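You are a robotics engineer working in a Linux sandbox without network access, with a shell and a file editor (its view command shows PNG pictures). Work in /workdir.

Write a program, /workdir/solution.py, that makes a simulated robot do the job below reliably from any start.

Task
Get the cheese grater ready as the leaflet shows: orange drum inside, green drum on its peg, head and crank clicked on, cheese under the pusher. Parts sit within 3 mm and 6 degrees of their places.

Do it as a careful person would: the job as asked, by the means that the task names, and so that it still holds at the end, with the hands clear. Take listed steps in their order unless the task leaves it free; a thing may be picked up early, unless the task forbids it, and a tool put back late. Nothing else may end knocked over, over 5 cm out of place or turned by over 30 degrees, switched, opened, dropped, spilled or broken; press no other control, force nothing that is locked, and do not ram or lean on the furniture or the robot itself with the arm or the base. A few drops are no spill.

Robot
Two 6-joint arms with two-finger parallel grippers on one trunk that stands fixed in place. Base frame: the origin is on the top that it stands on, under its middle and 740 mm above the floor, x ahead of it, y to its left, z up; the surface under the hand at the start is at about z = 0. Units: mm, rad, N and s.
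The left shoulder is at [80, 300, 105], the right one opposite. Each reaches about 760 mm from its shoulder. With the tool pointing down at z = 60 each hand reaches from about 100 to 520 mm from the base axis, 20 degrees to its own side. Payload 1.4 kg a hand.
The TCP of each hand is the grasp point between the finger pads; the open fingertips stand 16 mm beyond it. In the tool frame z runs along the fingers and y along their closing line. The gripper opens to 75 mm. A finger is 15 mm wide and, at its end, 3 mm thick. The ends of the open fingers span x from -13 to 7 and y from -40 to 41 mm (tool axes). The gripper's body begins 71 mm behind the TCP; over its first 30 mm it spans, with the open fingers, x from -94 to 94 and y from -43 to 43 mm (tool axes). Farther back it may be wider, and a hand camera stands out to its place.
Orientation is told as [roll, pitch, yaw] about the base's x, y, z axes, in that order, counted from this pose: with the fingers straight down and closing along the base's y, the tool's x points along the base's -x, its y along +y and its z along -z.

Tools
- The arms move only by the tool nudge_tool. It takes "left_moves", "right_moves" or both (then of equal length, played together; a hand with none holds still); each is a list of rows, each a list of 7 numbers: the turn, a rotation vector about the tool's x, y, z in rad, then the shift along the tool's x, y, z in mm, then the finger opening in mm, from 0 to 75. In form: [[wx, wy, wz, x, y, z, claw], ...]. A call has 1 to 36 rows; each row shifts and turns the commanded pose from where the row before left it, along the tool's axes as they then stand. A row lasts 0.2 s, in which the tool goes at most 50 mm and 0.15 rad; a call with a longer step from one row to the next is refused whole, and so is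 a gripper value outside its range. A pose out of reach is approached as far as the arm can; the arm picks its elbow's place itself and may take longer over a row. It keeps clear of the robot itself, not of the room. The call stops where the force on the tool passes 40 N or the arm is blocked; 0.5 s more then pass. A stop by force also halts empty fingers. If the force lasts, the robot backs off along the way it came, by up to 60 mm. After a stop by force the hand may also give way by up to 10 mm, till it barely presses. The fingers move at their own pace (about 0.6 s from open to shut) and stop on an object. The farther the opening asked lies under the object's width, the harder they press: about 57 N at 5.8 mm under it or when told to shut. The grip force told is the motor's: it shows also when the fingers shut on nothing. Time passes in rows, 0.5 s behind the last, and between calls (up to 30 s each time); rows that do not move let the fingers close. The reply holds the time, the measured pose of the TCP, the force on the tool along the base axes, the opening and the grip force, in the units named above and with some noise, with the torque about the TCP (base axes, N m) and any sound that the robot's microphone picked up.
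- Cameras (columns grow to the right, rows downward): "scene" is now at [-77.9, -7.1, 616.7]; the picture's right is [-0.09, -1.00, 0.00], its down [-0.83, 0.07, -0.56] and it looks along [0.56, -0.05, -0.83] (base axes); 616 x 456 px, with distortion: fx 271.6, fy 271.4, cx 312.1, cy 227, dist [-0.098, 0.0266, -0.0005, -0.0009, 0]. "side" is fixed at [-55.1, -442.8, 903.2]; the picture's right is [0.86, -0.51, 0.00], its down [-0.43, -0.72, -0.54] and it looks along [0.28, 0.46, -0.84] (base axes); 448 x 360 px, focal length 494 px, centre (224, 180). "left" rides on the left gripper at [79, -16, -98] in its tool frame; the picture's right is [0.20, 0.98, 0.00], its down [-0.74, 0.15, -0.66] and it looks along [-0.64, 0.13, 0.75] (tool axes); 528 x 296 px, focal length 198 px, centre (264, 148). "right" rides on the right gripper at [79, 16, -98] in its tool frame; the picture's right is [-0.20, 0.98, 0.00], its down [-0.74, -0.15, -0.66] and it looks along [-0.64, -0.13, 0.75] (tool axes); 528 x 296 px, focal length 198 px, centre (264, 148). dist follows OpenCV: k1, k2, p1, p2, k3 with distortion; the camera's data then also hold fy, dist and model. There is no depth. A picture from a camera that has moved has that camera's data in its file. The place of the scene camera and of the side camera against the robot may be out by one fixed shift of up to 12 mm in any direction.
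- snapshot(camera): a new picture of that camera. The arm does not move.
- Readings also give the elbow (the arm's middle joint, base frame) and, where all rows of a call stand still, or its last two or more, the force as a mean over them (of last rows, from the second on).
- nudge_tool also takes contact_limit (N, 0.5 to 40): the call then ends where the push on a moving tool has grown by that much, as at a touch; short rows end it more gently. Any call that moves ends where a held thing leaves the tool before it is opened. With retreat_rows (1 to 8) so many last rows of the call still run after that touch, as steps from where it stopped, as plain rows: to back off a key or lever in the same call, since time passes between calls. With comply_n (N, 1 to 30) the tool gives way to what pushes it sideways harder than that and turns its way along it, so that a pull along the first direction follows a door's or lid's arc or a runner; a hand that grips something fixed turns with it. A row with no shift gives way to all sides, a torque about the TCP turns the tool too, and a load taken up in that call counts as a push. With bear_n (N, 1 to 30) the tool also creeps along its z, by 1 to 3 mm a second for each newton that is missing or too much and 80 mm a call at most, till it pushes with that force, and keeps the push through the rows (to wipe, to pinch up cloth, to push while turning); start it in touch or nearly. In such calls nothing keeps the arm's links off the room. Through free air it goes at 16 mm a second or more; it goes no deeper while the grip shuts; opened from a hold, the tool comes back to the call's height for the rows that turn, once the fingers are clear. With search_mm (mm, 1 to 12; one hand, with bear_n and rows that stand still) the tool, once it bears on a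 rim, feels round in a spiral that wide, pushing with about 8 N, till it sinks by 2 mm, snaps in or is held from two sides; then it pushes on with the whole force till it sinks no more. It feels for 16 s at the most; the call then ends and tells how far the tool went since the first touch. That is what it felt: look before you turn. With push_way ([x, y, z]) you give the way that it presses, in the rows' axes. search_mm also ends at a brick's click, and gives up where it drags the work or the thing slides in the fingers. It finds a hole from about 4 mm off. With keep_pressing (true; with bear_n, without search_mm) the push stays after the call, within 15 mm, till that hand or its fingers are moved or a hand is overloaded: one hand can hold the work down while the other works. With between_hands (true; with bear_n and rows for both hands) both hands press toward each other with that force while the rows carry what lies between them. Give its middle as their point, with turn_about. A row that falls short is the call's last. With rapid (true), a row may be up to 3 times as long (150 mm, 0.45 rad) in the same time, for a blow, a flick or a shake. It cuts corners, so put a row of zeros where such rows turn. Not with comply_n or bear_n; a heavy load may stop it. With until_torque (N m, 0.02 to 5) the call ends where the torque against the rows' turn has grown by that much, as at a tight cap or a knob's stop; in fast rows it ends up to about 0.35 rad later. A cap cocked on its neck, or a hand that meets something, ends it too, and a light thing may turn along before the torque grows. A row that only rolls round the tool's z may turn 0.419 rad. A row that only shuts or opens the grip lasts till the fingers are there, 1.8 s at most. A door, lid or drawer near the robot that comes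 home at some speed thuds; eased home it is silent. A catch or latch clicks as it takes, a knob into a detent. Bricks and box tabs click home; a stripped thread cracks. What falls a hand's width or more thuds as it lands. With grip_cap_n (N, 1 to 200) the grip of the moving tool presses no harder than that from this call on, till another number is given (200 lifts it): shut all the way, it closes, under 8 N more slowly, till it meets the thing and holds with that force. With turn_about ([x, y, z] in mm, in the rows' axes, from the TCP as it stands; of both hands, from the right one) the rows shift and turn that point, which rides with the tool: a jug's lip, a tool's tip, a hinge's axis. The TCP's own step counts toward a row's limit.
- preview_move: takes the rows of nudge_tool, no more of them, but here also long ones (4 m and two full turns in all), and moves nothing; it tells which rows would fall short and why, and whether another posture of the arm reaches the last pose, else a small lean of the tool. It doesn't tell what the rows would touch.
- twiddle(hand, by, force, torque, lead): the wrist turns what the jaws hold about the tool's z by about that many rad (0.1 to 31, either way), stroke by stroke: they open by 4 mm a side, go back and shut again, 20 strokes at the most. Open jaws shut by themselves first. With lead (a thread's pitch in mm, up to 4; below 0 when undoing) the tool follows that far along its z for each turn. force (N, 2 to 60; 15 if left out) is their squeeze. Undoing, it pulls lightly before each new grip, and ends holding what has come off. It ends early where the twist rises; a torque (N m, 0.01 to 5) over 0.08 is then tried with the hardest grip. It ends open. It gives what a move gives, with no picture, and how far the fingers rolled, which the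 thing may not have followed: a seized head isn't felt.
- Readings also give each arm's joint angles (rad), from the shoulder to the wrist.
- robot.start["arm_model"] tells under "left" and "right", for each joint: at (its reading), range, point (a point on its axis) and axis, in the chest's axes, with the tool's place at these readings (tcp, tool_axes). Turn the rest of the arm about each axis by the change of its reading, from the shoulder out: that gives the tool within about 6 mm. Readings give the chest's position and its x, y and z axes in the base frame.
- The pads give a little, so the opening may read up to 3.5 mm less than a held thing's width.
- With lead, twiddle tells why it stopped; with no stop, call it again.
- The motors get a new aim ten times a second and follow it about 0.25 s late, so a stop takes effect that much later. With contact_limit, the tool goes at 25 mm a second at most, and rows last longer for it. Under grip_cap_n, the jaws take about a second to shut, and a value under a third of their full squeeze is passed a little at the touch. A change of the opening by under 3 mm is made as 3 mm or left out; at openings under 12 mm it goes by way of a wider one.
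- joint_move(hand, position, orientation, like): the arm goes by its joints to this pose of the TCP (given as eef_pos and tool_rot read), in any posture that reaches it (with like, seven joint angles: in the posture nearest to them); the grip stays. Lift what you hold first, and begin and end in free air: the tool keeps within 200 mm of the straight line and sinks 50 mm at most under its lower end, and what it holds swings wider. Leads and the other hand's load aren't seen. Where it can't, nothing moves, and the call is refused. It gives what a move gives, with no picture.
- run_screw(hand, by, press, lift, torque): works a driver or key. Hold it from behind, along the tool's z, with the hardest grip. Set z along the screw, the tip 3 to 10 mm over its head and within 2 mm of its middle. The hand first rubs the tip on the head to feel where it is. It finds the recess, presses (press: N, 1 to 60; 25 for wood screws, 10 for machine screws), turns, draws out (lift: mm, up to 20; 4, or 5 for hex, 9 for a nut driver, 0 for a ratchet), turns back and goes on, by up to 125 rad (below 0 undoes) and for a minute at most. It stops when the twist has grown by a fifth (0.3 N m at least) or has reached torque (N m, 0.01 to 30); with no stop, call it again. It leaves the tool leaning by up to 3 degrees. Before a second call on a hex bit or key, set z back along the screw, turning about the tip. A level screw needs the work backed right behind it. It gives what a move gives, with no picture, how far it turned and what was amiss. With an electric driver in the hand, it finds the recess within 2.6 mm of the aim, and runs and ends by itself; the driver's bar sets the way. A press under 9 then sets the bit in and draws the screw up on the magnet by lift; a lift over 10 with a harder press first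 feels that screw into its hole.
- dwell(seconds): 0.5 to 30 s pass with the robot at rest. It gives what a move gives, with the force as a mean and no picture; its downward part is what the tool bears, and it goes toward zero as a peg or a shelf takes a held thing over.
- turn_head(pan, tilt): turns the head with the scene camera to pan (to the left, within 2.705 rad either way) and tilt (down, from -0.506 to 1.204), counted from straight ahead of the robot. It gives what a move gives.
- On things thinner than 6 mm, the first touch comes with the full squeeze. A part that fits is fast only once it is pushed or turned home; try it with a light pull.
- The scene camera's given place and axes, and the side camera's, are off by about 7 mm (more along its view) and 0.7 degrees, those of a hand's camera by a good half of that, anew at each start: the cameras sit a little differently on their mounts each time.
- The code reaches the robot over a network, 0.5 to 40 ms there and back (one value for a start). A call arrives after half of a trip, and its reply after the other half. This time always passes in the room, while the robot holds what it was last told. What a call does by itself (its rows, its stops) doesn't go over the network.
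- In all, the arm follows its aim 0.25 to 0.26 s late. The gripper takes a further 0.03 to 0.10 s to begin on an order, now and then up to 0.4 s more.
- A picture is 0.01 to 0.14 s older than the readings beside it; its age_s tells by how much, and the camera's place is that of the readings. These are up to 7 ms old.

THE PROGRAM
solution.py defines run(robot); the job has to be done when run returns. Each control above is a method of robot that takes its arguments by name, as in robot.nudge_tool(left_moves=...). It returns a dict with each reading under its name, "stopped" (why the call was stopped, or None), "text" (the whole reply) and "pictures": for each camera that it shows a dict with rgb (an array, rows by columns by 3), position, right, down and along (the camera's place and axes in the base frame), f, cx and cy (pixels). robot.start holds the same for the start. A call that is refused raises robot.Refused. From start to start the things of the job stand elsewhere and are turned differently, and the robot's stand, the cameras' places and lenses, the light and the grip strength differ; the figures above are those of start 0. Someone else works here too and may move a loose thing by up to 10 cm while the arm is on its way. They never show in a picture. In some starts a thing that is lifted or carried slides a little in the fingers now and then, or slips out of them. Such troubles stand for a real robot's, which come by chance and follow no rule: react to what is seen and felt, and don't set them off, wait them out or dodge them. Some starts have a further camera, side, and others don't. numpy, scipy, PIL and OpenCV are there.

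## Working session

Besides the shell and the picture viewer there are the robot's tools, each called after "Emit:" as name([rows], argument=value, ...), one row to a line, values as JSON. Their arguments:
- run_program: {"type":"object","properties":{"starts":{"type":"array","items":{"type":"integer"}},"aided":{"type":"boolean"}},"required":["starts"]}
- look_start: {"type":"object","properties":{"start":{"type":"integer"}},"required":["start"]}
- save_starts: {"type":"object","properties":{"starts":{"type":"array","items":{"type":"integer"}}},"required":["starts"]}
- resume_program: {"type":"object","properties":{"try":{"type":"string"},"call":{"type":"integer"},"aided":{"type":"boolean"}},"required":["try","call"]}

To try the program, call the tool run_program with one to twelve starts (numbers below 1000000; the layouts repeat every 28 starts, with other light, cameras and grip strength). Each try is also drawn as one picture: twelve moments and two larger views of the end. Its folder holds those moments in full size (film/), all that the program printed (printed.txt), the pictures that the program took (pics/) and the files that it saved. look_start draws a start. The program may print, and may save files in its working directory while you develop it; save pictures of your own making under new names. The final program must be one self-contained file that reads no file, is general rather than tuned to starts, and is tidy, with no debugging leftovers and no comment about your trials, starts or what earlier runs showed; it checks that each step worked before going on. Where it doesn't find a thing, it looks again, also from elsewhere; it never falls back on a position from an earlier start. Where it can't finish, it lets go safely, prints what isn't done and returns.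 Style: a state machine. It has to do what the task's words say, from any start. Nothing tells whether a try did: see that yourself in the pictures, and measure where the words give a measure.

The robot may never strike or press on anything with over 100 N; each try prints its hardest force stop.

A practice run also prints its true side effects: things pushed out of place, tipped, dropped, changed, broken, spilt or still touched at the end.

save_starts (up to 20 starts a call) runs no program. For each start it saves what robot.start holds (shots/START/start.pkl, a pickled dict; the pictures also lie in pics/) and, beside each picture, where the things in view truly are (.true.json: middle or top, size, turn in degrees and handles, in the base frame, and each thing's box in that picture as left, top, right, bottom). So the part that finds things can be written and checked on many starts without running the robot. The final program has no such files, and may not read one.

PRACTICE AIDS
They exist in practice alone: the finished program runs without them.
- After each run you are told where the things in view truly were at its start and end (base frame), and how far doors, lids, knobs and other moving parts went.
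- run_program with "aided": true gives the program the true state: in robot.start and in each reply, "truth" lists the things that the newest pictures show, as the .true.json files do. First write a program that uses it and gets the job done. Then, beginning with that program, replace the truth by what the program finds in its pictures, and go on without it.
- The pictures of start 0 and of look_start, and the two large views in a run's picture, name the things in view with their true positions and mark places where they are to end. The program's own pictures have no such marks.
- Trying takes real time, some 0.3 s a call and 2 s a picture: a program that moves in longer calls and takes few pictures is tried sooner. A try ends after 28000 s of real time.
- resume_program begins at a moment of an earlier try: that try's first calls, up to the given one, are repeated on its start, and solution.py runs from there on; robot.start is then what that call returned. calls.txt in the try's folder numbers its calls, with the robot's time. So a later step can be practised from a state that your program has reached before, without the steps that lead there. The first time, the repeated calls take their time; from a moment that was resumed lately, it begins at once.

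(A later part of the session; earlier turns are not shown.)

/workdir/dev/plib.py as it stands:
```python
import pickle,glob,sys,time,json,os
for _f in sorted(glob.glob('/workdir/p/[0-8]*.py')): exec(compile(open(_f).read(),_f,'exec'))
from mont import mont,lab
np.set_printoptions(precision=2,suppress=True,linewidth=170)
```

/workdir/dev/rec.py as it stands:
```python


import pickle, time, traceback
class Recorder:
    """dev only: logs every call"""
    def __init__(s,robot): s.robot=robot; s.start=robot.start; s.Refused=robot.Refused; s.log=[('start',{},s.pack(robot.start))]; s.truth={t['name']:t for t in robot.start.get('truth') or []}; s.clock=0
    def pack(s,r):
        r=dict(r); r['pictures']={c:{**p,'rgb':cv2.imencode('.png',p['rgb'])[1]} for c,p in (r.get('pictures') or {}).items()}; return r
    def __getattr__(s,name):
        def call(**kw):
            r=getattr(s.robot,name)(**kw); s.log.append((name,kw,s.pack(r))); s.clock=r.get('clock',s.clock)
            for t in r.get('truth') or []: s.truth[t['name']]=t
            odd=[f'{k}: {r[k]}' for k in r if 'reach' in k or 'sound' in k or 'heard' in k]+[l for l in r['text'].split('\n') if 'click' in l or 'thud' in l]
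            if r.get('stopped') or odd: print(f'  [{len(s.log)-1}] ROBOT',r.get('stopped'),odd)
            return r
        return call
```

```bash
cd /workdir; cat p/70_skills*
```

```text
# ---------------------------------------------------------------- looking and moving


class Observer(Body):
    """The robot with its picture of the world."""

    def __init__(self, robot):
        super().__init__(robot)
        self.world, self.doubted, self.locked = World(self.fixed_cameras), set(), set()
        self.world.follow(self.postures())

    def send(self, rows, **options):
        try:
            super().send(rows, **options)
        finally:
            self.world.follow(self.postures())
            held = {name for name in self.world.local if self.world.parent[name] in HANDS}
            if "snap" in self.heard or "click" in self.heard:
                self.locked |= held
            elif "pop" in self.heard:
                self.locked -= held

    def misses(self, name, score, least):
        """Whether too few of a part's edges were found. One that sits in another part may be hidden by it."""
        return score.share < least and (score.count > 40 or self.world.parent[name] not in SHAPES)

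    def look(self, cameras, watched=()):
        """Brings the world up to date. The watched parts have to be seen where they are thought to be."""
        lost = []
        for chosen in (cameras, self.gains):
            pictures = self.pictures(chosen)
            self.world.follow(self.postures())
            for name in watched:
                if name in lost or not (self.world.carrier(name) and in_seat(self.world, name)):
                    reconsider(self.world, pictures, name, name in lost)
            scores = self.world.update(pictures, watched)
            self.doubted -= {name for name, score in scores.items() if score.share > FAIR_FIT}
            self.doubted |= {name for name in scores.keys() & SEATS if scores[name].count > 40 and scores[name].share < 0.2}
            lost = [name for name in watched if self.misses(name, scores[name], POOR_FIT)]
            if not lost:
                return
        self.doubted.update(lost)
        raise Trouble(f"the {lost[0]} is not where it was")

    def trim(self, hand):
        """After a move through free air: allows for what the joints fell short by."""
        arm = self.arms[hand]
        arm.find_aim()
        arm.trim = np.clip(arm.trim + 0.6 * (arm.goal - arm.q), -0.06, 0.06)

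    def travel(self, hand, q, floor=0.0):
        arm, space = self.arms[hand], Space(self.world, hand)
        space.floor = max(space.floor, floor)
        corners = [arm.q, *space.route(arm.q, q, max(arm.width, arm.claw))]
        arm.find_aim()
        arm.trim = np.zeros(6)
        self.play({hand: np.vstack([paced(hand, leg, 0.8 if len(space.load) else 1) for leg in zip(corners, corners[1:])])})
        self.trim(hand)
        arm.adrift = False

    def joints(self, hand, tools):
        q = Space(self.world, hand).joints_leaning(tools)
        if joint_room(q).min() < -0.03:
            raise Trouble(f"a pose is out of the {hand} arm's reach")
        return np.clip(q, JOINT_LOW + 0.015, JOINT_HIGH - 0.015)

    def glide(self, hand, tool, speed=0.35, touch=False):
        """Takes the tool to a pose in a straight line."""
        arm, now = self.arms[hand], self.world.pose(hand)
        step = to_step(inv(now) @ tool)
        corners = self.joints(hand, np.array([now @ from_step(step * share) for share in np.linspace(0, 1, 6)]))
        self.play({hand: paced(hand, corners, speed)})
        if not touch:
            self.trim(hand)

    def draw(self, hand, offset, speed):
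        """Shifts the tool by an offset, or by as much of it as is free and within reach."""
        space, tools = Space(self.world, hand), shift(np.outer(np.linspace(0, 1, 13), offset)) @ self.world.pose(hand)
        q = space.joints_leaning(tools)
        room = space.clearance(q, self.arms[hand].width)
        free = (joint_room(q) > -0.02) & (room > min(0, room[0]) - 3)
        self.glide(hand, tools[np.cumprod(free[1:]).sum()], speed)

    def park(self, hand):
        if not is_parked(hand, self.arms[hand].q):
            self.travel(hand, PARKED * MIRROR[hand])

    def overview(self, variant):
        """Pictures of the whole table from all cameras; each variant looks from other places."""
        pictures, rng = [], np.random.default_rng(variant)
        for hand in HANDS:
            self.park(hand)
        for hand in HANDS:
            for k, q in enumerate(OVERVIEWS * MIRROR[hand]):
                q = np.clip(q + rng.normal(size=6) * 40 * min(variant, 1) / JOINT_LEVERS, JOINT_LOW + 0.1, JOINT_HIGH - 0.1)
                if Space(self.world, hand).clearance(q[None], OPEN)[0] > 14:
                    self.arms[hand].claw = 14 if 0 < k < len(OVERVIEWS) - 1 else OPEN
                    with suppress(NoWay):
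                        self.travel(hand, q, TALLEST_PART)
                        pictures += self.pictures([hand])
            self.park(hand)
        return pictures + self.pictures(self.fixed_cameras)

    def refresh(self, pictures):
        """Checks all things against an overview and searches it for those that have moved or are missing."""
        world = self.world
        scores = world.update(pictures, list(world.local.keys() - SCENERY))
        for name in SHAPES:
            if name in world.local.keys() - self.locked - {"leaflet"}:
                if self.misses(name, scores[name], POOR_FIT if world.parent[name] else FAIR_FIT):
                    world.forget(name)
        for name in SHAPES:
            if name not in world.local and not world.parent.get(name) and locate(world, pictures, name):
                world.accept(world.fit(pictures, world.family(name), first=0.3)[0])
                if in_seat(world, name):
                    world.attach(name, SEATS[name].host)
        self.doubted = set()


# ---------------------------------------------------------------- handling the parts

LONG_STRIDE, SHORT_STRIDE = 13, 3


class Worker(Observer):
    def tool_for(self, move, T):
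        """The tool's pose that puts the held part at T, with the hand turned about as planned."""
        held = inv(self.world.pose(move.hand)) @ self.world.pose(move.name)
        return SHAPES[move.name].twin_near(T, move.target @ move.grip.pose @ held) @ inv(held)

    def grip(self, move):
        """Brings the open fingers round a part by eye and shuts them."""
        name, hand, arm, shape = move.name, move.hand, self.arms[move.hand], SHAPES[move.name]

        def aim():
            if np.any(np.array(shape.mismatch(self.world.pose(name), move.source)) > (15, 0.2)):
                raise Trouble(f"the {name} has moved")
            return shape.twin_near(self.world.pose(name), move.source) @ move.grip.pose

        arm.claw = move.grip.opening
        self.travel(hand, self.joints(hand, aim() @ BACK))
        for back, leeway in ((BACK, (6, 3, 10)), (SAME, (2, 1.2, 2))):
            for attempt in range(4):
                if attempt or back is BACK:
                    self.look([hand], [name])
                if (abs(inv(aim() @ back) @ self.world.pose(hand))[:3, 3] < leeway).all():
                    break
                self.glide(hand, aim() @ back)
        if (abs(inv(aim()) @ self.world.pose(hand))[:3, 3] > (6, 4, 6)).any():
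            raise Trouble(f"the fingers do not get round the {name}")
        self.set_claw(hand, 0, shape.squeeze)
        self.world.loosen(name, spread(1.5 * DEG, 1))
        if not -min(5, 0.7 * move.grip.width) < arm.width - move.grip.width < 2.6:
            raise Trouble(f"the fingers missed the {name}")
        self.world.attach(name, hand)

    def carries(self, move):
        return self.world.carrier(move.name) == move.hand and self.arms[move.hand].width > 0.4 * move.grip.width

    def lift(self, move):
        """Takes up the gripped part's weight and raises it, or draws it out of its seat."""
        name, hand, arm = move.name, move.hand, self.arms[move.hand]
        up = Z * max(0, LIFT + move.source[2, 3] - SHAPES[name].twin_near(self.world.pose(name), move.source)[2, 3])
        if in_seat(self.world, name, 15):
            up = way_out(name, place_of(self.world, name)) * (SEATS[name].depth + SEATS[name].lead - standing_out(self.world, name)[1])
        arm.force, arm.force_at = Z * SHAPES[name].weight, apply(self.world.local[name], SHAPES[name].mesh.centre)
        self.draw(hand, up, 0.25)
        self.world.loosen(name, spread(DEG, 0.5) * max(1, SHAPES[name].weight / 2))

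    def put_down(self, move):
        """Lowers the held part, which hangs over its target, till it stands there."""
        for height, speed in ((10, 0.35), (-2.5, 0.12)):
            with suppress(Trouble):
                self.look([move.hand], [move.name])
            self.glide(move.hand, self.tool_for(move, shift(0, 0, height) @ move.target), speed, touch=height < 0)

    def sink(self, hand):
        """Lowers the hand till its load meets what lies below."""
        space, drops = Space(self.world, hand), np.arange(0, 400, 2)
        touching = space.gaps(apply(shift(np.outer(drops, -Z)) @ self.world.pose(hand), space.load[:, :3]), 0).min(1) < 0
        self.draw(hand, -Z * drops[touching.argmax()], 0.15)

    def relax(self, hands):
        """Takes the push off the hands and lets them rest where they are."""
        for hand in hands:
            self.arms[hand].force = Z * sum(SHAPES[name].weight for name in self.world.local if self.world.carrier(name) == hand)
        self.play({hand: [self.arms[hand].q] for hand in hands})

    def let_go(self, move):
        """Opens the fingers and backs off. Fingers that cannot open are first drawn up from where they are wedged."""
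        name, hand, arm = move.name, move.hand, self.arms[move.hand]
        self.world.attach(name, SEATS[name].host if move.seated and in_seat(self.world, name) else None)
        self.relax([hand])
        for opening in (min(move.grip.width + 4, move.grip.opening), move.grip.opening):
            self.set_claw(hand, opening)
        if self.world.parent[name] and SEATS[name].short:
            self.world.local[name] = SEATS[name].pose
        self.world.loosen(name, spread(2 * DEG, 1.5))
        if arm.width < move.grip.opening - 10:
            self.set_claw(hand, max(arm.width - 1, 0))
            self.draw(hand, 20 * Z, 0.2)
        self.draw(hand, -STAND_OFF * self.world.pose(hand)[:3, 2], 0.4)

    def carry_stand(self, move, track):
        """Carries the stand low along a track, holding it level, and sets it down at its end."""
        self.glide(move.hand, self.tool_for(move, shift(0, 0, STAND_LIFT) @ track[0]), 0.25)
        self.look([move.hand], ["stand"])
        tools = [self.tool_for(move, shift(0, 0, STAND_LIFT) @ T) for T in track]
        self.play({move.hand: paced(move.hand, self.joints(move.hand, np.array([self.world.pose(move.hand), *tools])), 0.7)})
        self.trim(move.hand)
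        self.put_down(move)

    def tool_at_seat(self, move, distance):
        place = place_of(self.world, move.name)
        return self.tool_for(move, shift(way_out(move.name, place) * distance) @ place)

    def approach_seat(self, move, watch):
        """Brings the held part before its seat and, if it is to watch, the other hand's camera beside it."""
        seat, hand, other = SEATS[move.name], move.hand, OTHER[move.hand]
        self.travel(hand, self.joints(hand, self.tool_at_seat(move, seat.depth + seat.lead)))
        self.world.shake(move.name, CREEP, 1)
        if watch:
            place, end = place_of(self.world, move.name), self.tool_at_seat(move, seat.short)
            out = way_out(move.name, place)
            mouth = apply(place, seat.tip) + out * (seat.depth + 15)
            own = unit(mouth - (end @ CAMERA[hand])[:3, 3])
            busy = Space(self.world, hand).joints(np.array([end, end @ BACK]))
            view = plan_view(self.world, other, mouth, [out, own - out * (own @ out)], busy)
            if view is not None:
                self.arms[other].claw = OPEN
                with suppress(NoWay):
                    self.travel(other, view)

    def line_up(self, move):
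        """Brings the held part just before the mouth of its seat, by eye."""
        seat = SEATS[move.name]
        for gap in (12, 9, 7, 6, 6):
            self.glide(move.hand, self.tool_at_seat(move, seat.depth + gap), 0.2)
            self.look(HANDS, [move.name, seat.host])
            aside, out = standing_out(self.world, move.name)
            if norm(aside) < seat.slack and out < seat.depth + 11:
                break

    def push(self, move, force, brace):
        """Sets the force with which the held part is pushed toward its seat, and with which a bracing hand pushes back."""
        T, shape, tip = self.world.pose(move.name), SHAPES[move.name], SEATS[move.name].tip
        out = way_out(move.name, place_of(self.world, move.name))
        point = apply(T, tip) + out * (out @ T[:3, :3] @ (shape.mesh.centre - tip))
        forces = {move.hand: Z * shape.weight - out * force, **({brace.hand: out * (force + 1)} if brace else {})}
        for hand, value in forces.items():
            self.arms[hand].force, self.arms[hand].force_at = value, apply(inv(self.world.pose(hand)), point)

    def wiggle(self, move, tool, radius):
        """Circles the held part across its way in, and twists it a little, about a pose of the tool."""
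        tip, out = apply(self.world.pose(move.name), SEATS[move.name].tip), way_out(move.name, place_of(self.world, move.name))
        t = np.linspace(0, 1, 34)
        steps = np.c_[np.outer(np.sin(17 * t) * 0.7 * DEG, out), apply(aligning(Z, out) @ turn("z", 24 * t), X)]
        steps *= np.interp(t, (0, 0.85, 1), (0, radius, 0))[:, None]
        self.play({move.hand: self.joints(move.hand, np.array([about(tip, from_step(step)) @ tool for step in steps]))})

    def feed(self, move, brace=None):
        """Slides the lined-up part in step by step. Where it sticks, it is wiggled and pushed harder.

        Tells whether it has got home or, if it is to slide home by its own weight, well into its seat.
        """
        name, seat = move.name, SEATS[move.name]
        out, stride, force, stalls = standing_out(self.world, name)[1], LONG_STRIDE, 0, 0
        while stalls < 3:
            entered = out < seat.depth - 4
            goal = max(out - stride, min(out - 1, -2) if seat.push else seat.short)
            tool = self.tool_at_seat(move, goal)
            self.push(move, force, brace)
            with suppress(Stopped):
                self.glide(move.hand, tool, 0.12, touch=True)
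                if stride == SHORT_STRIDE and name not in self.locked:
                    self.wiggle(move, tool, 1.5 if entered else 3 + stalls)
            if not self.carries(move):
                raise Trouble(f"the {name} has slipped out of the fingers")
            self.world.shake(name, CREEP, force / 10)
            self.look(HANDS, [name, seat.host])
            before, (aside, out) = out, standing_out(self.world, name)
            if name in self.locked if name in CLICK_ON else out < seat.short + 1.2 and (seat.push or norm(aside) < 1.2):
                return True
            if norm(aside) > 4.2 * seat.slack:
                return False
            stride = LONG_STRIDE if out < goal + 2 and not force else SHORT_STRIDE
            if stride == LONG_STRIDE and not seat.push:
                self.trim(move.hand)
            if out > before - 1.2:
                most = seat.push if entered else min(seat.push, 4)
                force, stalls = min(most, 1.4 * force + 2.5), stalls + (force >= most)
        given_way = standing_out(self.world, brace.name)[1] if brace else 0
        return out + given_way < (seat.near - 0.5 if seat.push else seat.depth - 7)

    def insert(self, move, brace):
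        self.look(HANDS, [move.name, SEATS[move.name].host])
        for _ in range(5):
            if brace and standing_out(self.world, brace.name)[1] > 1.5:
                self.feed(brace)
                self.relax([brace.hand])
            self.line_up(move)
            home = self.feed(move, brace)
            if SEATS[move.name].push:
                self.relax([each.hand for each in (move, brace) if each])
            if home:
                return
        raise Trouble(f"the {move.name} does not go home")
```

```bash
cd /workdir; cat p/80_job* p/90_run*; cat dev/tail.py; cat dev/build.sh
```

```text
# ---------------------------------------------------------------- the job

MOST_TROUBLES, MOST_MOVES = 14, 45


class Job:
    """The state machine: each state does its work and returns the next state."""

    def __init__(self, robot):
        self.worker = Worker(robot)
        self.move = self.brace = self.track = None
        self.placed, self.shunned = set(), {name: [] for name in SHAPES}
        self.troubles = self.moves = self.searches = 0

    @property
    def world(self):
        return self.worker.world

    def run(self):
        state = self.rise
        while state:
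            try:
                state = state()
            except Trouble as trouble:
                self.troubles += 1
                print(f"{state.__name__}: {trouble}")
                state = self.recover if self.troubles < MOST_TROUBLES + 3 else self.report

    def is_done(self, name):
        """Whether a part has clicked on or is seen to sit in its place."""
        if name in self.worker.locked:
            return True
        if not in_seat(self.world, name) or name in CLICK_ON.keys() - self.placed:
            return False
        aside, out = standing_out(self.world, name)
        angle = SHAPES[name].mismatch(self.world.pose(name), place_of(self.world, name))[1]
        return out < SEATS[name].near and (name == "cheese" or norm(aside) < 4 and angle < 6 * DEG)

    def rise(self):
        """Lifts both hands straight up from between the things, leaning them outward to reach the height."""
        paths = {}
        for hand, arm in self.worker.arms.items():
            T = forward(hand, arm.q)
            axis = unit(cross(T[:3, 3] - BASE[hand][:3, 3], Z))
            tools = [shift(0, 0, z) @ about(T[:3, 3], from_step([*(axis * z / 400), 0, 0, 0])) @ T for z in range(0, 121, 30)]
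            paths[hand] = paced(hand, inverse(hand, np.array(tools)))
        self.worker.play(paths)
        return self.survey

    def survey(self):
        pictures = self.worker.overview(self.searches)
        if "stand" in self.world.local:
            self.worker.refresh(pictures)
        else:
            self.worker.world = find_everything(self.worker.fixed_cameras, pictures)
        missing = SHAPES.keys() - self.world.local.keys()
        self.searches = self.searches + 1 if missing else 0
        if missing:
            raise Trouble("not found: " + ", ".join(sorted(missing)))
        return self.choose

    def choose(self):
        """Decides on the next pick and place."""
        todo = [name for name in SEATS if not self.is_done(name)]
        self.move, self.moves = None, self.moves + 1
        if not todo or self.moves > MOST_MOVES:
            return self.finish
        if self.worker.doubted:
            return self.survey
        plan = StandPlan(None, [self.world.pose("stand")], [])
        if "head" in todo and site_cost(self.world, self.world.pose("stand")) > 3:
            plan = plan_stand(self.world)
        self.move, self.track = plan.move, plan.track
        in_the_way = plan.blockers or list(hemmed_in(self.world, todo, plan.track[-1]))
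        if in_the_way:
            self.move = plan_or_make_room(self.world, in_the_way[0], self.shunned, plan.track)
        elif not plan.move:
            self.move = plan_or_make_room(self.world, todo[0], self.shunned)
        return self.take

    def take(self):
        self.worker.park(OTHER[self.move.hand])
        self.worker.grip(self.move)
        self.worker.lift(self.move)
        self.worker.look([self.move.hand], [self.move.name])
        return self.fit if self.move.seated else self.set_aside

    def set_aside(self):
        worker, move = self.worker, self.move
        worker.park(OTHER[move.hand])
        if move.name == "stand":
            worker.carry_stand(move, self.track)
        else:
            worker.travel(move.hand, worker.joints(move.hand, worker.tool_for(move, shift(0, 0, LIFT) @ move.target)))
            worker.put_down(move)
        return self.release

    def fit(self):
        worker, move = self.worker, self.move
        if CLICK_ON.get(move.name):
            self.brace = plan_brace(self.world, CLICK_ON[move.name], OTHER[move.hand])
            worker.grip(self.brace)
        worker.approach_seat(move, watch=not self.brace)
        worker.insert(move, self.brace)
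        self.placed.add(move.name)
        return self.release

    def release(self):
        worker, move = self.worker, self.move
        worker.let_go(move)
        self.move = None
        if self.brace:
            worker.feed(self.brace)
            worker.let_go(self.brace)
            self.brace = None
        if move.target is not move.source:
            self.shunned[move.name].clear()
        worker.look(HANDS, [move.name])
        return self.choose

    def recover(self):
        """Frees the hands after trouble. A part that is still held goes back to its old place, or else straight down."""
        worker, move, brace = self.worker, self.move, self.brace
        worker.relax(HANDS)
        if brace:
            self.brace = None
            worker.let_go(brace)
        if move:
            self.shunned[move.name].append((move.hand, move.grip))
            if worker.carries(move) and not (move.seated and self.is_done(move.name)):
                if move.name in SEATS and move.target is not move.source and move.source[2, 3] < 90:
                    self.move = move._replace(target=move.source, seated=False)
                    worker.lift(move)
                    return self.set_aside
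                with suppress(Trouble):
                    worker.sink(move.hand)
            self.move = None
            worker.let_go(move)
        return self.survey if self.troubles < MOST_TROUBLES else self.finish

    def finish(self):
        for hand in HANDS:
            self.worker.park(hand)
        return self.report

    def report(self):
        todo = [name for name in SEATS if not self.is_done(name)]
        print("Not done: " + ", ".join(todo) if todo else "The grater is ready.")


def run(robot):
    Job(robot).run()


# ---- dev only
np.set_printoptions(precision=1,suppress=True,linewidth=200)
TN={'grater stand':'stand','catch cup':'cup','coarse drum':'orange drum','fine drum':'green drum','cheddar cube':'cheese','food pusher':'pusher','grater head':'head','grater crank':'crank','short beech board':'board','cheese grater leaflet':'leaflet'}
NT={v:k for k,v in TN.items()}
def fmt(v): return '('+' '.join(f'{x:.1f}' for x in np.ravel(v))+')'
MOST_TROUBLES=11
def run(robot):
    import builtins,sys
    global print
    F=open('trace.txt','w'); rec=Recorder(robot); snaps=[]; t0=time.process_time()
    def log(*a): builtins.print(*a,file=F,flush=True)
    def print(*a):
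        log('!!',*a)
        if 'ROBOT' not in str(a[0]): builtins.print(*a)
    def versus(w,n):
        t=rec.truth.get(NT[n]); s=''
        if n not in w.local: return ' unknown'
        T=w.pose(n); c=apply(T,SHAPES[n].mesh.centre)
        if n in SEATS and SEATS[n].host in w.local:
            a,o=standing_out(w,n); ang=SHAPES[n].mismatch(T,place_of(w,n))[1]/DEG
            if norm(a)<25 and o<150:
                s+=f' aside{fmt(a)} out {o:.1f} ang {ang:.1f}'
                h=rec.truth.get(NT[SEATS[n].host])
                if t and h:
                    H=shift(h['centre'])@turn('z',h['yaw']*DEG)@shift(-SHAPES[SEATS[n].host].mesh.centre)
                    s+=' TRUE'+fmt(t['centre']-apply(H@SEATS[n].pose,SHAPES[n].mesh.centre))
        if t:
            per={'board':180,'pusher':180,'cheese':90}.get(n,360)
            dy=0 if SHAPES[n].round else (heading(T)/DEG-t['yaw']+per/2)%per-per/2
            tilt=angle_between(T[:3,2],Z)/DEG if n!='cheese' else math.acos(min(1,abs(T[2,:3]).max()))/DEG
            s+=f' err{fmt(c-t["centre"])} dyaw {dy:.1f} tilt {tilt:.1f}/{t["tilt"]:.0f}'
        return s
    def snap(tag,pictures):
        snaps.append((tag,len(rec.log)-1,pickle.dumps({**vars(job.world),'postures':{h:tuple(p) for h,p in job.world.postures.items()}}),
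                      [(p.camera,p.index,{h:tuple(v) for h,v in p.postures.items()}) for p in pictures]))
    pi=Picture.__init__
    def pinit(self,*a): pi(self,*a); self.index=len(rec.log)-1
    Picture.__init__=pinit
    up=World.update
    def update(self,pictures,watched):
        snap('before '+','.join(watched),pictures); sc=up(self,pictures,watched); snap('after',pictures)
        low=' '.join(f'{n}:{s.share:.2f}/{s.count:.0f}' for n,s in sc.items() if n not in watched and s.count>25 and s.share<.4)
        for k,n in enumerate(watched): log(f'  [{len(rec.log)-1}] {n} {sc[n].share:.2f}/{sc[n].count:.0f}'+versus(self,n)+(' LOW '+low if low and not k else ''))
        return sc
    World.update=update
    fe=find_everything
    def fe2(f,p):
        job.worker.world=w=fe(f,p); snap('after',p)
        for n in SHAPES: log('  found',n,versus(w,n))
        log('  walls',w.walls)
        return w
    globals()['find_everything']=fe2
    def wrapm(cls,name,pre):
        f=getattr(cls,name)
        def g(self,*a,**k):
            pre(self,*a,**k); return f(self,*a,**k)
        g.__name__=name; setattr(cls,name,g)
    def state(name):
        def pre(self):
            m=self.move
            log(f'{name.upper()} [{len(rec.log)-1}] t={rec.clock:.0f} cpu={time.process_time()-t0:.0f}'+(f' {m.name} {m.hand} seated={m.seated} cost {m.cost:.1f} w{m.grip.width:.0f} at{fmt(m.grip.pose[:3,3])} z{fmt((m.source@m.grip.pose)[:3,2])}->{fmt((m.target@m.grip.pose)[:3,2])} {fmt(m.source[:3,3])}->{fmt(m.target[:3,3])}' if name=='take' else ''))
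        wrapm(Job,name,pre)
    for n,f in list(vars(Job).items()):
        if callable(f) and f.__code__.co_argcount==1 and n not in ('run','todo'): state(n)
    wrapm(Worker,'push',lambda s,m,f,b: log(f'    push {f:.1f}') if f else 0)
    wrapm(Worker,'line_up',lambda s,m: log('    line up'))
    sd=Body.send
    def send(self,rows,**o):
        try: sd(self,rows,**o)
        finally:
            r=rec.log[-1][2]
            for h in rows:
                if norm(self.arms[h].force_now)>2 and self.arms[h].force_now[2]<5: log('      ft',h,r.get(h+'_ft_force'),r.get(h+'_ft_torque'),'want',fmt(-self.arms[h].force_now))
    Body.send=send
    events=[]; depth=[0]
    def ev(name):
        f=getattr(World,name)
        def g(self,*a):
            if not depth[0] and name!='update' and snaps and self is job.world: events.append((len(snaps),name,({h:tuple(p) for h,p in a[0].items()},) if name=='follow' else a))
            depth[0]+=1
            try: return f(self,*a)
            finally: depth[0]-=1
        setattr(World,name,g)
    for n in ('follow','attach','loosen','shake','update','put','forget'): ev(n)
    trims=[]
    wrapm(Observer,'trim',lambda s,h: trims.append((len(rec.log)-1,h,sys._getframe(2).f_code.co_name,*[getattr(s.arms[h],k).copy() for k in ('goal','q','way','aim','trim')],s.arms[h].load(s.arms[h].q),own_weight_torques(h,s.arms[h].q))))
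    sc_=Body.set_claw
    def set_claw(self,hand,opening,*a,**k):
        sc_(self,hand,opening,*a,**k); log(f'  [{len(rec.log)-1}] claw {hand} {opening:.0f} -> {self.arms[hand].width} force {rec.log[-1][2].get(hand+"_finger_force")}')
    Body.set_claw=set_claw
    try:
        job=Job(rec); job.run()
    except Exception: log(traceback.format_exc()); print(traceback.format_exc()[-200:])
    finally:
        for n in SEATS: log('  END',n,versus(job.world,n))
        builtins.print(f'calls {len(rec.log)} clock {rec.clock:.0f} cpu {time.process_time()-t0:.0f}')
        pickle.dump((rec.log,snaps),open('log.pkl','wb')); pickle.dump(events,open('events.pkl','wb')); pickle.dump(trims,open('trims.pkl','wb'))
#!/bin/bash
# build.sh [final]
cd /workdir; cat p/*.py > solution.py
[ "$1" = final ] || cat dev/rec.py dev/tail.py >> solution.py
python3 -m py_compile solution.py && wc -l solution.py
```

```bash
cd /workdir/dev; cat rlib.py; cat rec.py; cat ed.py; grep -n "CAMERA\|Picture(" *.py ../p/*.py | grep -v "^p_0" | head -40
```

```text
"""replay of dev runs"""
from vlib import *
class Run:
    def __init__(s,run,start):
        s.dir=f'/workdir/runs/{int(run):03d}_start{start}'
        s.log,s.snaps=pickle.load(open(s.dir+'/log.pkl','rb'))
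        s.G={c:balancing_gains(cv2.imdecode(d['rgb'],1)) for c,d in s.log[0][2]['pictures'].items()}
    def pic(s,c,i,po):
        d=s.log[i][2]['pictures'][c]; p=Picture(c,{**d,'rgb':cv2.imdecode(d['rgb'],1)},s.G[c],{h:Posture(*v) for h,v in po.items()}); p.index=i; return p
    def at(s,i,tag='after'):
        t,k,w,P=[x for x in s.snaps if x[1]>=i and x[0].startswith(tag)][0]
        W=World([]); vars(W).update(pickle.loads(w)); W.postures={h:Posture(*v) for h,v in W.postures.items()}; s.watched=[n for n in t[7:].split(',') if n]
        return W,[s.pic(*p) for p in P]
    def truth(s,i):
        tr={}
        for _,_,r in s.log[:i+1]:
            for t in r.get('truth') or []:
                if t['name'] in TN: tr[TN[t['name']]]=t
        return tr
if __name__=='__main__':
    # rlib.py run start idx[:name[:radius[:x,y,z]]] ...
    R=Run(*sys.argv[1:3]); ims=[]
    for a in sys.argv[3:]:
        a=a.split(':'); w,P=R.at(int(a[0]))
        for p in P:
            if len(a)==1: ims.append(overlay(w,p,text=f'{p.index} {p.camera}')); continue
            n=[n for n in SHAPES if n.startswith(a[1])][0]; rad=float(a[2]) if len(a)>2 else SHAPES[n].mesh.radius*1.2
            c=apply(inv(w.camera(p)[0])@w.pose(n),eval(a[3]) if len(a)>3 else SHAPES[n].mesh.centre); u=p.pixels(c); r=rad*p.f/c[2]
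            if c[2]>10 and (u>0).all() and (u<p.size).all():
                ims.append(overlay(w,p,None,200/r,(*(u-r),*(u+r)),text=f'{p.index} {p.camera}'))
                if os.environ.get('RAW'): ims.append(overlay(w,p,['leaflet'],200/r,(*(u-r),*(u+r)),gain=float(os.environ['RAW']),text=' '))
    mont(ims,min(len(ims),3 if len(a)==1 else 4),'/workdir/dev/v.png')


import pickle, time, traceback
class Recorder:
    """dev only: logs every call"""
    def __init__(s,robot): s.robot=robot; s.start=robot.start; s.Refused=robot.Refused; s.log=[('start',{},s.pack(robot.start))]; s.truth={t['name']:t for t in robot.start.get('truth') or []}; s.clock=0
    def pack(s,r):
        r=dict(r); r['pictures']={c:{**p,'rgb':cv2.imencode('.png',p['rgb'])[1]} for c,p in (r.get('pictures') or {}).items()}; return r
    def __getattr__(s,name):
        def call(**kw):
            r=getattr(s.robot,name)(**kw); s.log.append((name,kw,s.pack(r))); s.clock=r.get('clock',s.clock)
            for t in r.get('truth') or []: s.truth[t['name']]=t
            odd=[f'{k}: {r[k]}' for k in r if 'reach' in k or 'sound' in k or 'heard' in k]+[l for l in r['text'].split('\n') if 'click' in l or 'thud' in l]
            if r.get('stopped') or odd: print(f'  [{len(s.log)-1}] ROBOT',r.get('stopped'),odd)
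            return r
        return call
import glob,os
os.chdir('/workdir')
def sub(f,a,b):
    f=f if '/' in f else glob.glob(f'p/{f}*')[0]
    s=open(f).read(); assert a in s,(f,a); open(f,'w').write(s.replace(a,b))
def between(f,a,b,new):
    f=f if '/' in f else glob.glob(f'p/{f}*')[0]
    s=open(f).read(); i=s.index(a); j=s.index(b,i+1) if b else len(s); open(f,'w').write(s[:i]+new+s[j:])
rlib.py:9:        d=s.log[i][2]['pictures'][c]; p=Picture(c,{**d,'rgb':cv2.imdecode(d['rgb'],1)},s.G[c],{h:Posture(*v) for h,v in po.items()}); p.index=i; return p
sol_023.py:318:CAMERA = {hand: shift(78.66, -16.29 * s, -97.9 - 0.5 * s) @ turn("z", (90 - 11.71 * s) * DEG) @ turn("x", -41.05 * DEG)
sol_023.py:359:    camera = ball_row((0, 0, -128, 18), (*apply(CAMERA[hand], (0, 0, -10)), 21), 4)
sol_023.py:664:        pictures = [Picture(camera, self.robot.snapshot(camera=camera)["pictures"][camera], self.gains[camera], postures)
sol_023.py:712:            postures[camera] = postures[camera]._replace(q=inverse(camera, self.given @ inv(CAMERA[camera])))
sol_023.py:782:FIXED_CAMERA_ERRORS = np.array([0.6 * DEG, 0.6 * DEG, 0.6 * DEG, 7, 7, 9])
sol_023.py:801:        spreads.update({camera: FIXED_CAMERA_ERRORS for camera in fixed_cameras}, **{name: np.zeros(6) for name in SHAPES})
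sol_023.py:855:            key, mount = (picture.camera, "mount"), tool @ CAMERA[picture.camera]
sol_023.py:1500:    q = space.joints(cameras @ inv(CAMERA[hand]))
sol_023.py:1779:            own = unit(mouth - (end @ CAMERA[hand])[:3, 3])
survey_opt.py:6:MK=np.zeros((296,528),np.uint8); gm=gripper_mesh(14.); P=apply(inv(CAMERA[h]),gm.vertices); uv=(P[:,:2]/np.maximum(P[:,2:],8)*197.5+[264,148]).astype(np.int32)
survey_opt.py:15:    T=forward(h,q); C=T@CAMERA[h]; P=apply(inv(C),G); u,v=(P[:,:2]/np.maximum(P[:,2:],1)*197.5).T; eye=C[:3,3]
survey_opt.py:37:for a in q: C=forward(h,a)@CAMERA[h]; print(C[:3,3],C[:3,2])
tail_survey.py:2:def Picture(c,d,po): return (c,{**d,'rgb':cv2.imencode('.png',d['rgb'])[1]},{h:tuple(p) for h,p in po.items()})
vlib.py:7:    return [Picture(c,{**d,'rgb':cv2.imdecode(d['rgb'],1)},G[c],{h:Posture(*p,own_weight_torques(h,p[0])) for h,p in po.items()}) for c,d,po in pics],{TN[k]:v for k,v in tr.items() if k in TN}
../p/20_shapes.py:129:CAMERA = {hand: shift(78.66, -16.29 * s, -97.9 - 0.5 * s) @ turn("z", (90 - 11.71 * s) * DEG) @ turn("x", -41.05 * DEG)
../p/20_shapes.py:170:    camera = ball_row((0, 0, -128, 18), (*apply(CAMERA[hand], (0, 0, -10)), 21), 4)
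../p/30_body.py:123:        pictures = [Picture(camera, self.robot.snapshot(camera=camera)["pictures"][camera], self.gains[camera], postures)
../p/40_pictures.py:43:            postures[camera] = postures[camera]._replace(q=inverse(camera, self.given @ inv(CAMERA[camera])))
../p/45_world.py:12:FIXED_CAMERA_ERRORS = np.array([0.6 * DEG, 0.6 * DEG, 0.6 * DEG, 7, 7, 9])
../p/45_world.py:32:        spreads.update({camera: FIXED_CAMERA_ERRORS for camera in fixed_cameras}, **{name: np.zeros(6) for name in SHAPES})
../p/45_world.py:86:            key, mount = (picture.camera, "mount"), tool @ CAMERA[picture.camera]
../p/65_plans.py:217:    q = space.joints(cameras @ inv(CAMERA[hand]))
../p/70_skills.py:226:            own = unit(mouth - (end @ CAMERA[hand])[:3, 3])
```

```bash
cd /workdir/dev; cat fake.py; cat fake2.py; df -h /workdir | tail -1; du -sh /workdir/runs
```

```text
"""offline test of planning: perfect robot, no vision"""
import plib
from vlib import *
from multiprocessing import Pool
import io,contextlib,traceback
LY=pickle.load(open('/workdir/dev/lying.pkl','rb'))
def truth(s):
    tr={}
    for f in glob.glob(f'/workdir/shots/{s}/**/*.true.json',recursive=True):
        d=json.load(open(f)); d=d['things'] if isinstance(d,dict) else d
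        for t in d:
            if t['name'] in TN: tr[TN[t['name']]]=t
    return tr
def world_of(s,fixed):
    tr=truth(s); w=World(fixed); rng=np.random.default_rng(s)
    for n,t in tr.items():
        T=tpose(n,t)
        if t['tilt']>45 and n!='cheese':
            sh=SHAPES[n]; k=1 if n!='head' else {8:2,19:1,26:1,20:3}[s]
            T=shift(*t['centre'][:2],0)@turn('z',t['yaw']*DEG if n!='orange drum' else rng.uniform(0,7))@sh.rests[k]
        if (s,n) in LY:
            T=np.eye(4); T[:3,:3]=LY[s,n]; T=shift(*t['centre'][:2],0)@SHAPES[n].laid(T)
            if t['centre'][2]-apply(T,SHAPES[n].mesh.centre)[2]>6: T[2,3]+=12
        w.put(n,T,spread(0,0))
    if 'leaflet' not in tr: w.put('leaflet',shift(600,tr['board']['centre'][1],0)@turn('z',-90*DEG),spread(0,0))
    w.walls=np.array(tr['board']['centre'][:2])+[400,600.]
    for h in HANDS: w.errors[w.slots[h,'zero']]=rng.normal(size=6)*ARM_ERRORS['zero']
    w.accepted=w.errors.copy(); return w
class R:
    def __init__(s,k): s.start=pickle.load(open(f'/workdir/shots/{k}/start.pkl','rb'))
def one(s):
    N=[0,0]
    def send(self,rows,**o):
        self.heard=''; N[0]+=1; N[1]+=max(map(len,rows.values()))
        for h in rows:
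            a=self.arms[h]; a.q=a.goal; a.width=a.claw or (j.brace if j.brace and j.brace.hand==h else j.move).grip.width
            if norm(a.force_now)>13.5: self.heard='snap'
    plib.MOST_TROUBLES=0; plib.MOST_MOVES=20
    Body.send=send; Observer.look=lambda *a:None; Body.pictures=lambda *a:[]
    def fe(fixed,p): w=world_of(s,fixed); w.follow(j.worker.postures()); return w
    plib.find_everything=fe
    out=io.StringIO(); t0=time.time(); j=Job(R(s)); tk=j.take
    def take():
        m=j.move; print(f"{m.name[:3]}{'' if m.seated else '~'}{m.hand[0].upper()}{m.cost:.0f}",end=' '); return tk()
    j.take=take
    with contextlib.redirect_stdout(out):
        try: j.run()
        except Exception: print(traceback.format_exc()[-900:])
    pickle.dump({**vars(j.world),'postures':{h:tuple(p) for h,p in j.world.postures.items()}},open(f'/tmp/fw{s}.pkl','wb'))
    return f'{s} {time.time()-t0:.0f}s {N} '+out.getvalue()
if __name__=='__main__':
    for t in Pool(2).imap(one,[int(a) for a in sys.argv[1:]] or range(28)): print(t,end='',flush=True)
"""planner test on shuffled layouts with a mover: fake2.py from to"""
import fake
from fake import *
base=fake.world_of
def settle(w,n,T):
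    """put on table or board, leaning if on the edge; None if it collides"""
    sh=SHAPES[n]; B=w.pose('board'); c=apply(T,sh.mesh.centre); T=shift(*c[:2],0)@sh.laid(shift(-T[:3,3])@T)
    P=np.vstack([sh.mesh.vertices,sh.mesh.surface_samples(300)[0]])
    e=lambda p:Prism.beyond(*(abs(apply(inv(B),np.atleast_2d(p)))-SHAPES['board'].mesh.half).T[:2])
    Q=apply(T,P)
    if e(c)[0]<-4: T=shift(0,0,12)@T
    elif (e(Q[Q[:,2]<12])<0).any():
        if n not in('cheese','crank','pusher'): return
        g=unit([e(c+X)[0]-e(c)[0],e(c+Y)[0]-e(c)[0],0])
        for a in range(0,30):
            T2=about(c,from_step([*(cross(Z,g)*a*DEG),0,0,0]))@T; Q=apply(T2,P); T2=shift(0,0,-Q[:,2].min())@T2; Q=apply(T2,P)
            if not (e(Q[Q[:,2]<11.5])<0).any(): break
        else: return
        T=T2
    Q=apply(T,P)
    for o in w.local:
        if o not in(n,'board') and SHAPES[o].distance(w.pose(o),Q).min()<10: return
    if (Q[:,:2]>w.walls-15).any() or Q[:,0].min()<50 or ARM_FOOT.distance(BASE['left'],np.c_[Q[:,0],abs(Q[:,1]),Q[:,2]]).min()<-4 or norm(Q[:,:2]).min()<70 or Q[:,1].min()<-590: return
    return T
def world_of(seed,fixed):
    rng=np.random.default_rng(seed); w=base(seed%28,fixed)
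    for n in SEATS: w.local.pop(n)
    D=shift(*rng.uniform(-1,1,2)*(15,40),0)
    for n in w.local: w.local[n]=D@w.local[n]
    w.walls+=D[:2,3]; w.local['stand']=about(w.local['stand'][:3,3],turn('z',rng.uniform(0,7)))@w.local['stand']
    for n in sorted(SEATS,key=lambda n:-SHAPES[n].mesh.radius):
        T=None
        while T is None:
            o=base(int(rng.integers(28)),fixed); T=w.pose('board')@inv(SHAPES['board'].twin_near(o.pose('board'),w.pose('board')))@o.pose(n)
            sh=SHAPES[n]; r=max([*sh.rests,*( [sh.rests[k]@t for k in range(len(sh.rests)) for t in sh.twins])],key=lambda r:r[2,:3]@T[2,:3])
            c=apply(T,sh.mesh.centre)
            T=settle(w,n,shift(*(c[:2]+rng.uniform(-40,40,2)),0)@turn('z',rng.uniform(0,7))@r)
        w.put(n,T,spread(0,0))
    return w
def one2(seed):
    fake.world_of=lambda s,f: world_of(seed,f); rng=np.random.default_rng(seed+1); victim=[list(SEATS)[rng.integers(7)]]
    def choose(j):
        nx=ch(j)
        if j.move and j.move.name in victim:
            n=victim.pop(); w=j.world
            for _ in range(50):
                T=settle(w,n,shift(apply(turn('z',rng.uniform(0,7)),X*rng.uniform(45,100)))@w.pose(n))
                if T is not None and abs(T[2,3]-w.pose(n)[2,3])<1: w.put(n,T,spread(0,0)); print('*',end=''); return ch(j)
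        return nx
    Job.choose=choose; t=fake.one(seed%28); os.rename(f'/tmp/fw{seed%28}.pkl',f'/tmp/fw{seed}.pkl')
    return f'{seed}: '+t
ch=Job.choose
if __name__=='__main__':
    a=[int(a) for a in sys.argv[1:]]
    for t in Pool(int(os.environ.get('J',2))).imap(one2,range(*a) if len(a)==2 else a): print(t,end='',flush=True)
/dev/vda        252G   18G   64G  22% /
17G	/workdir/runs
```

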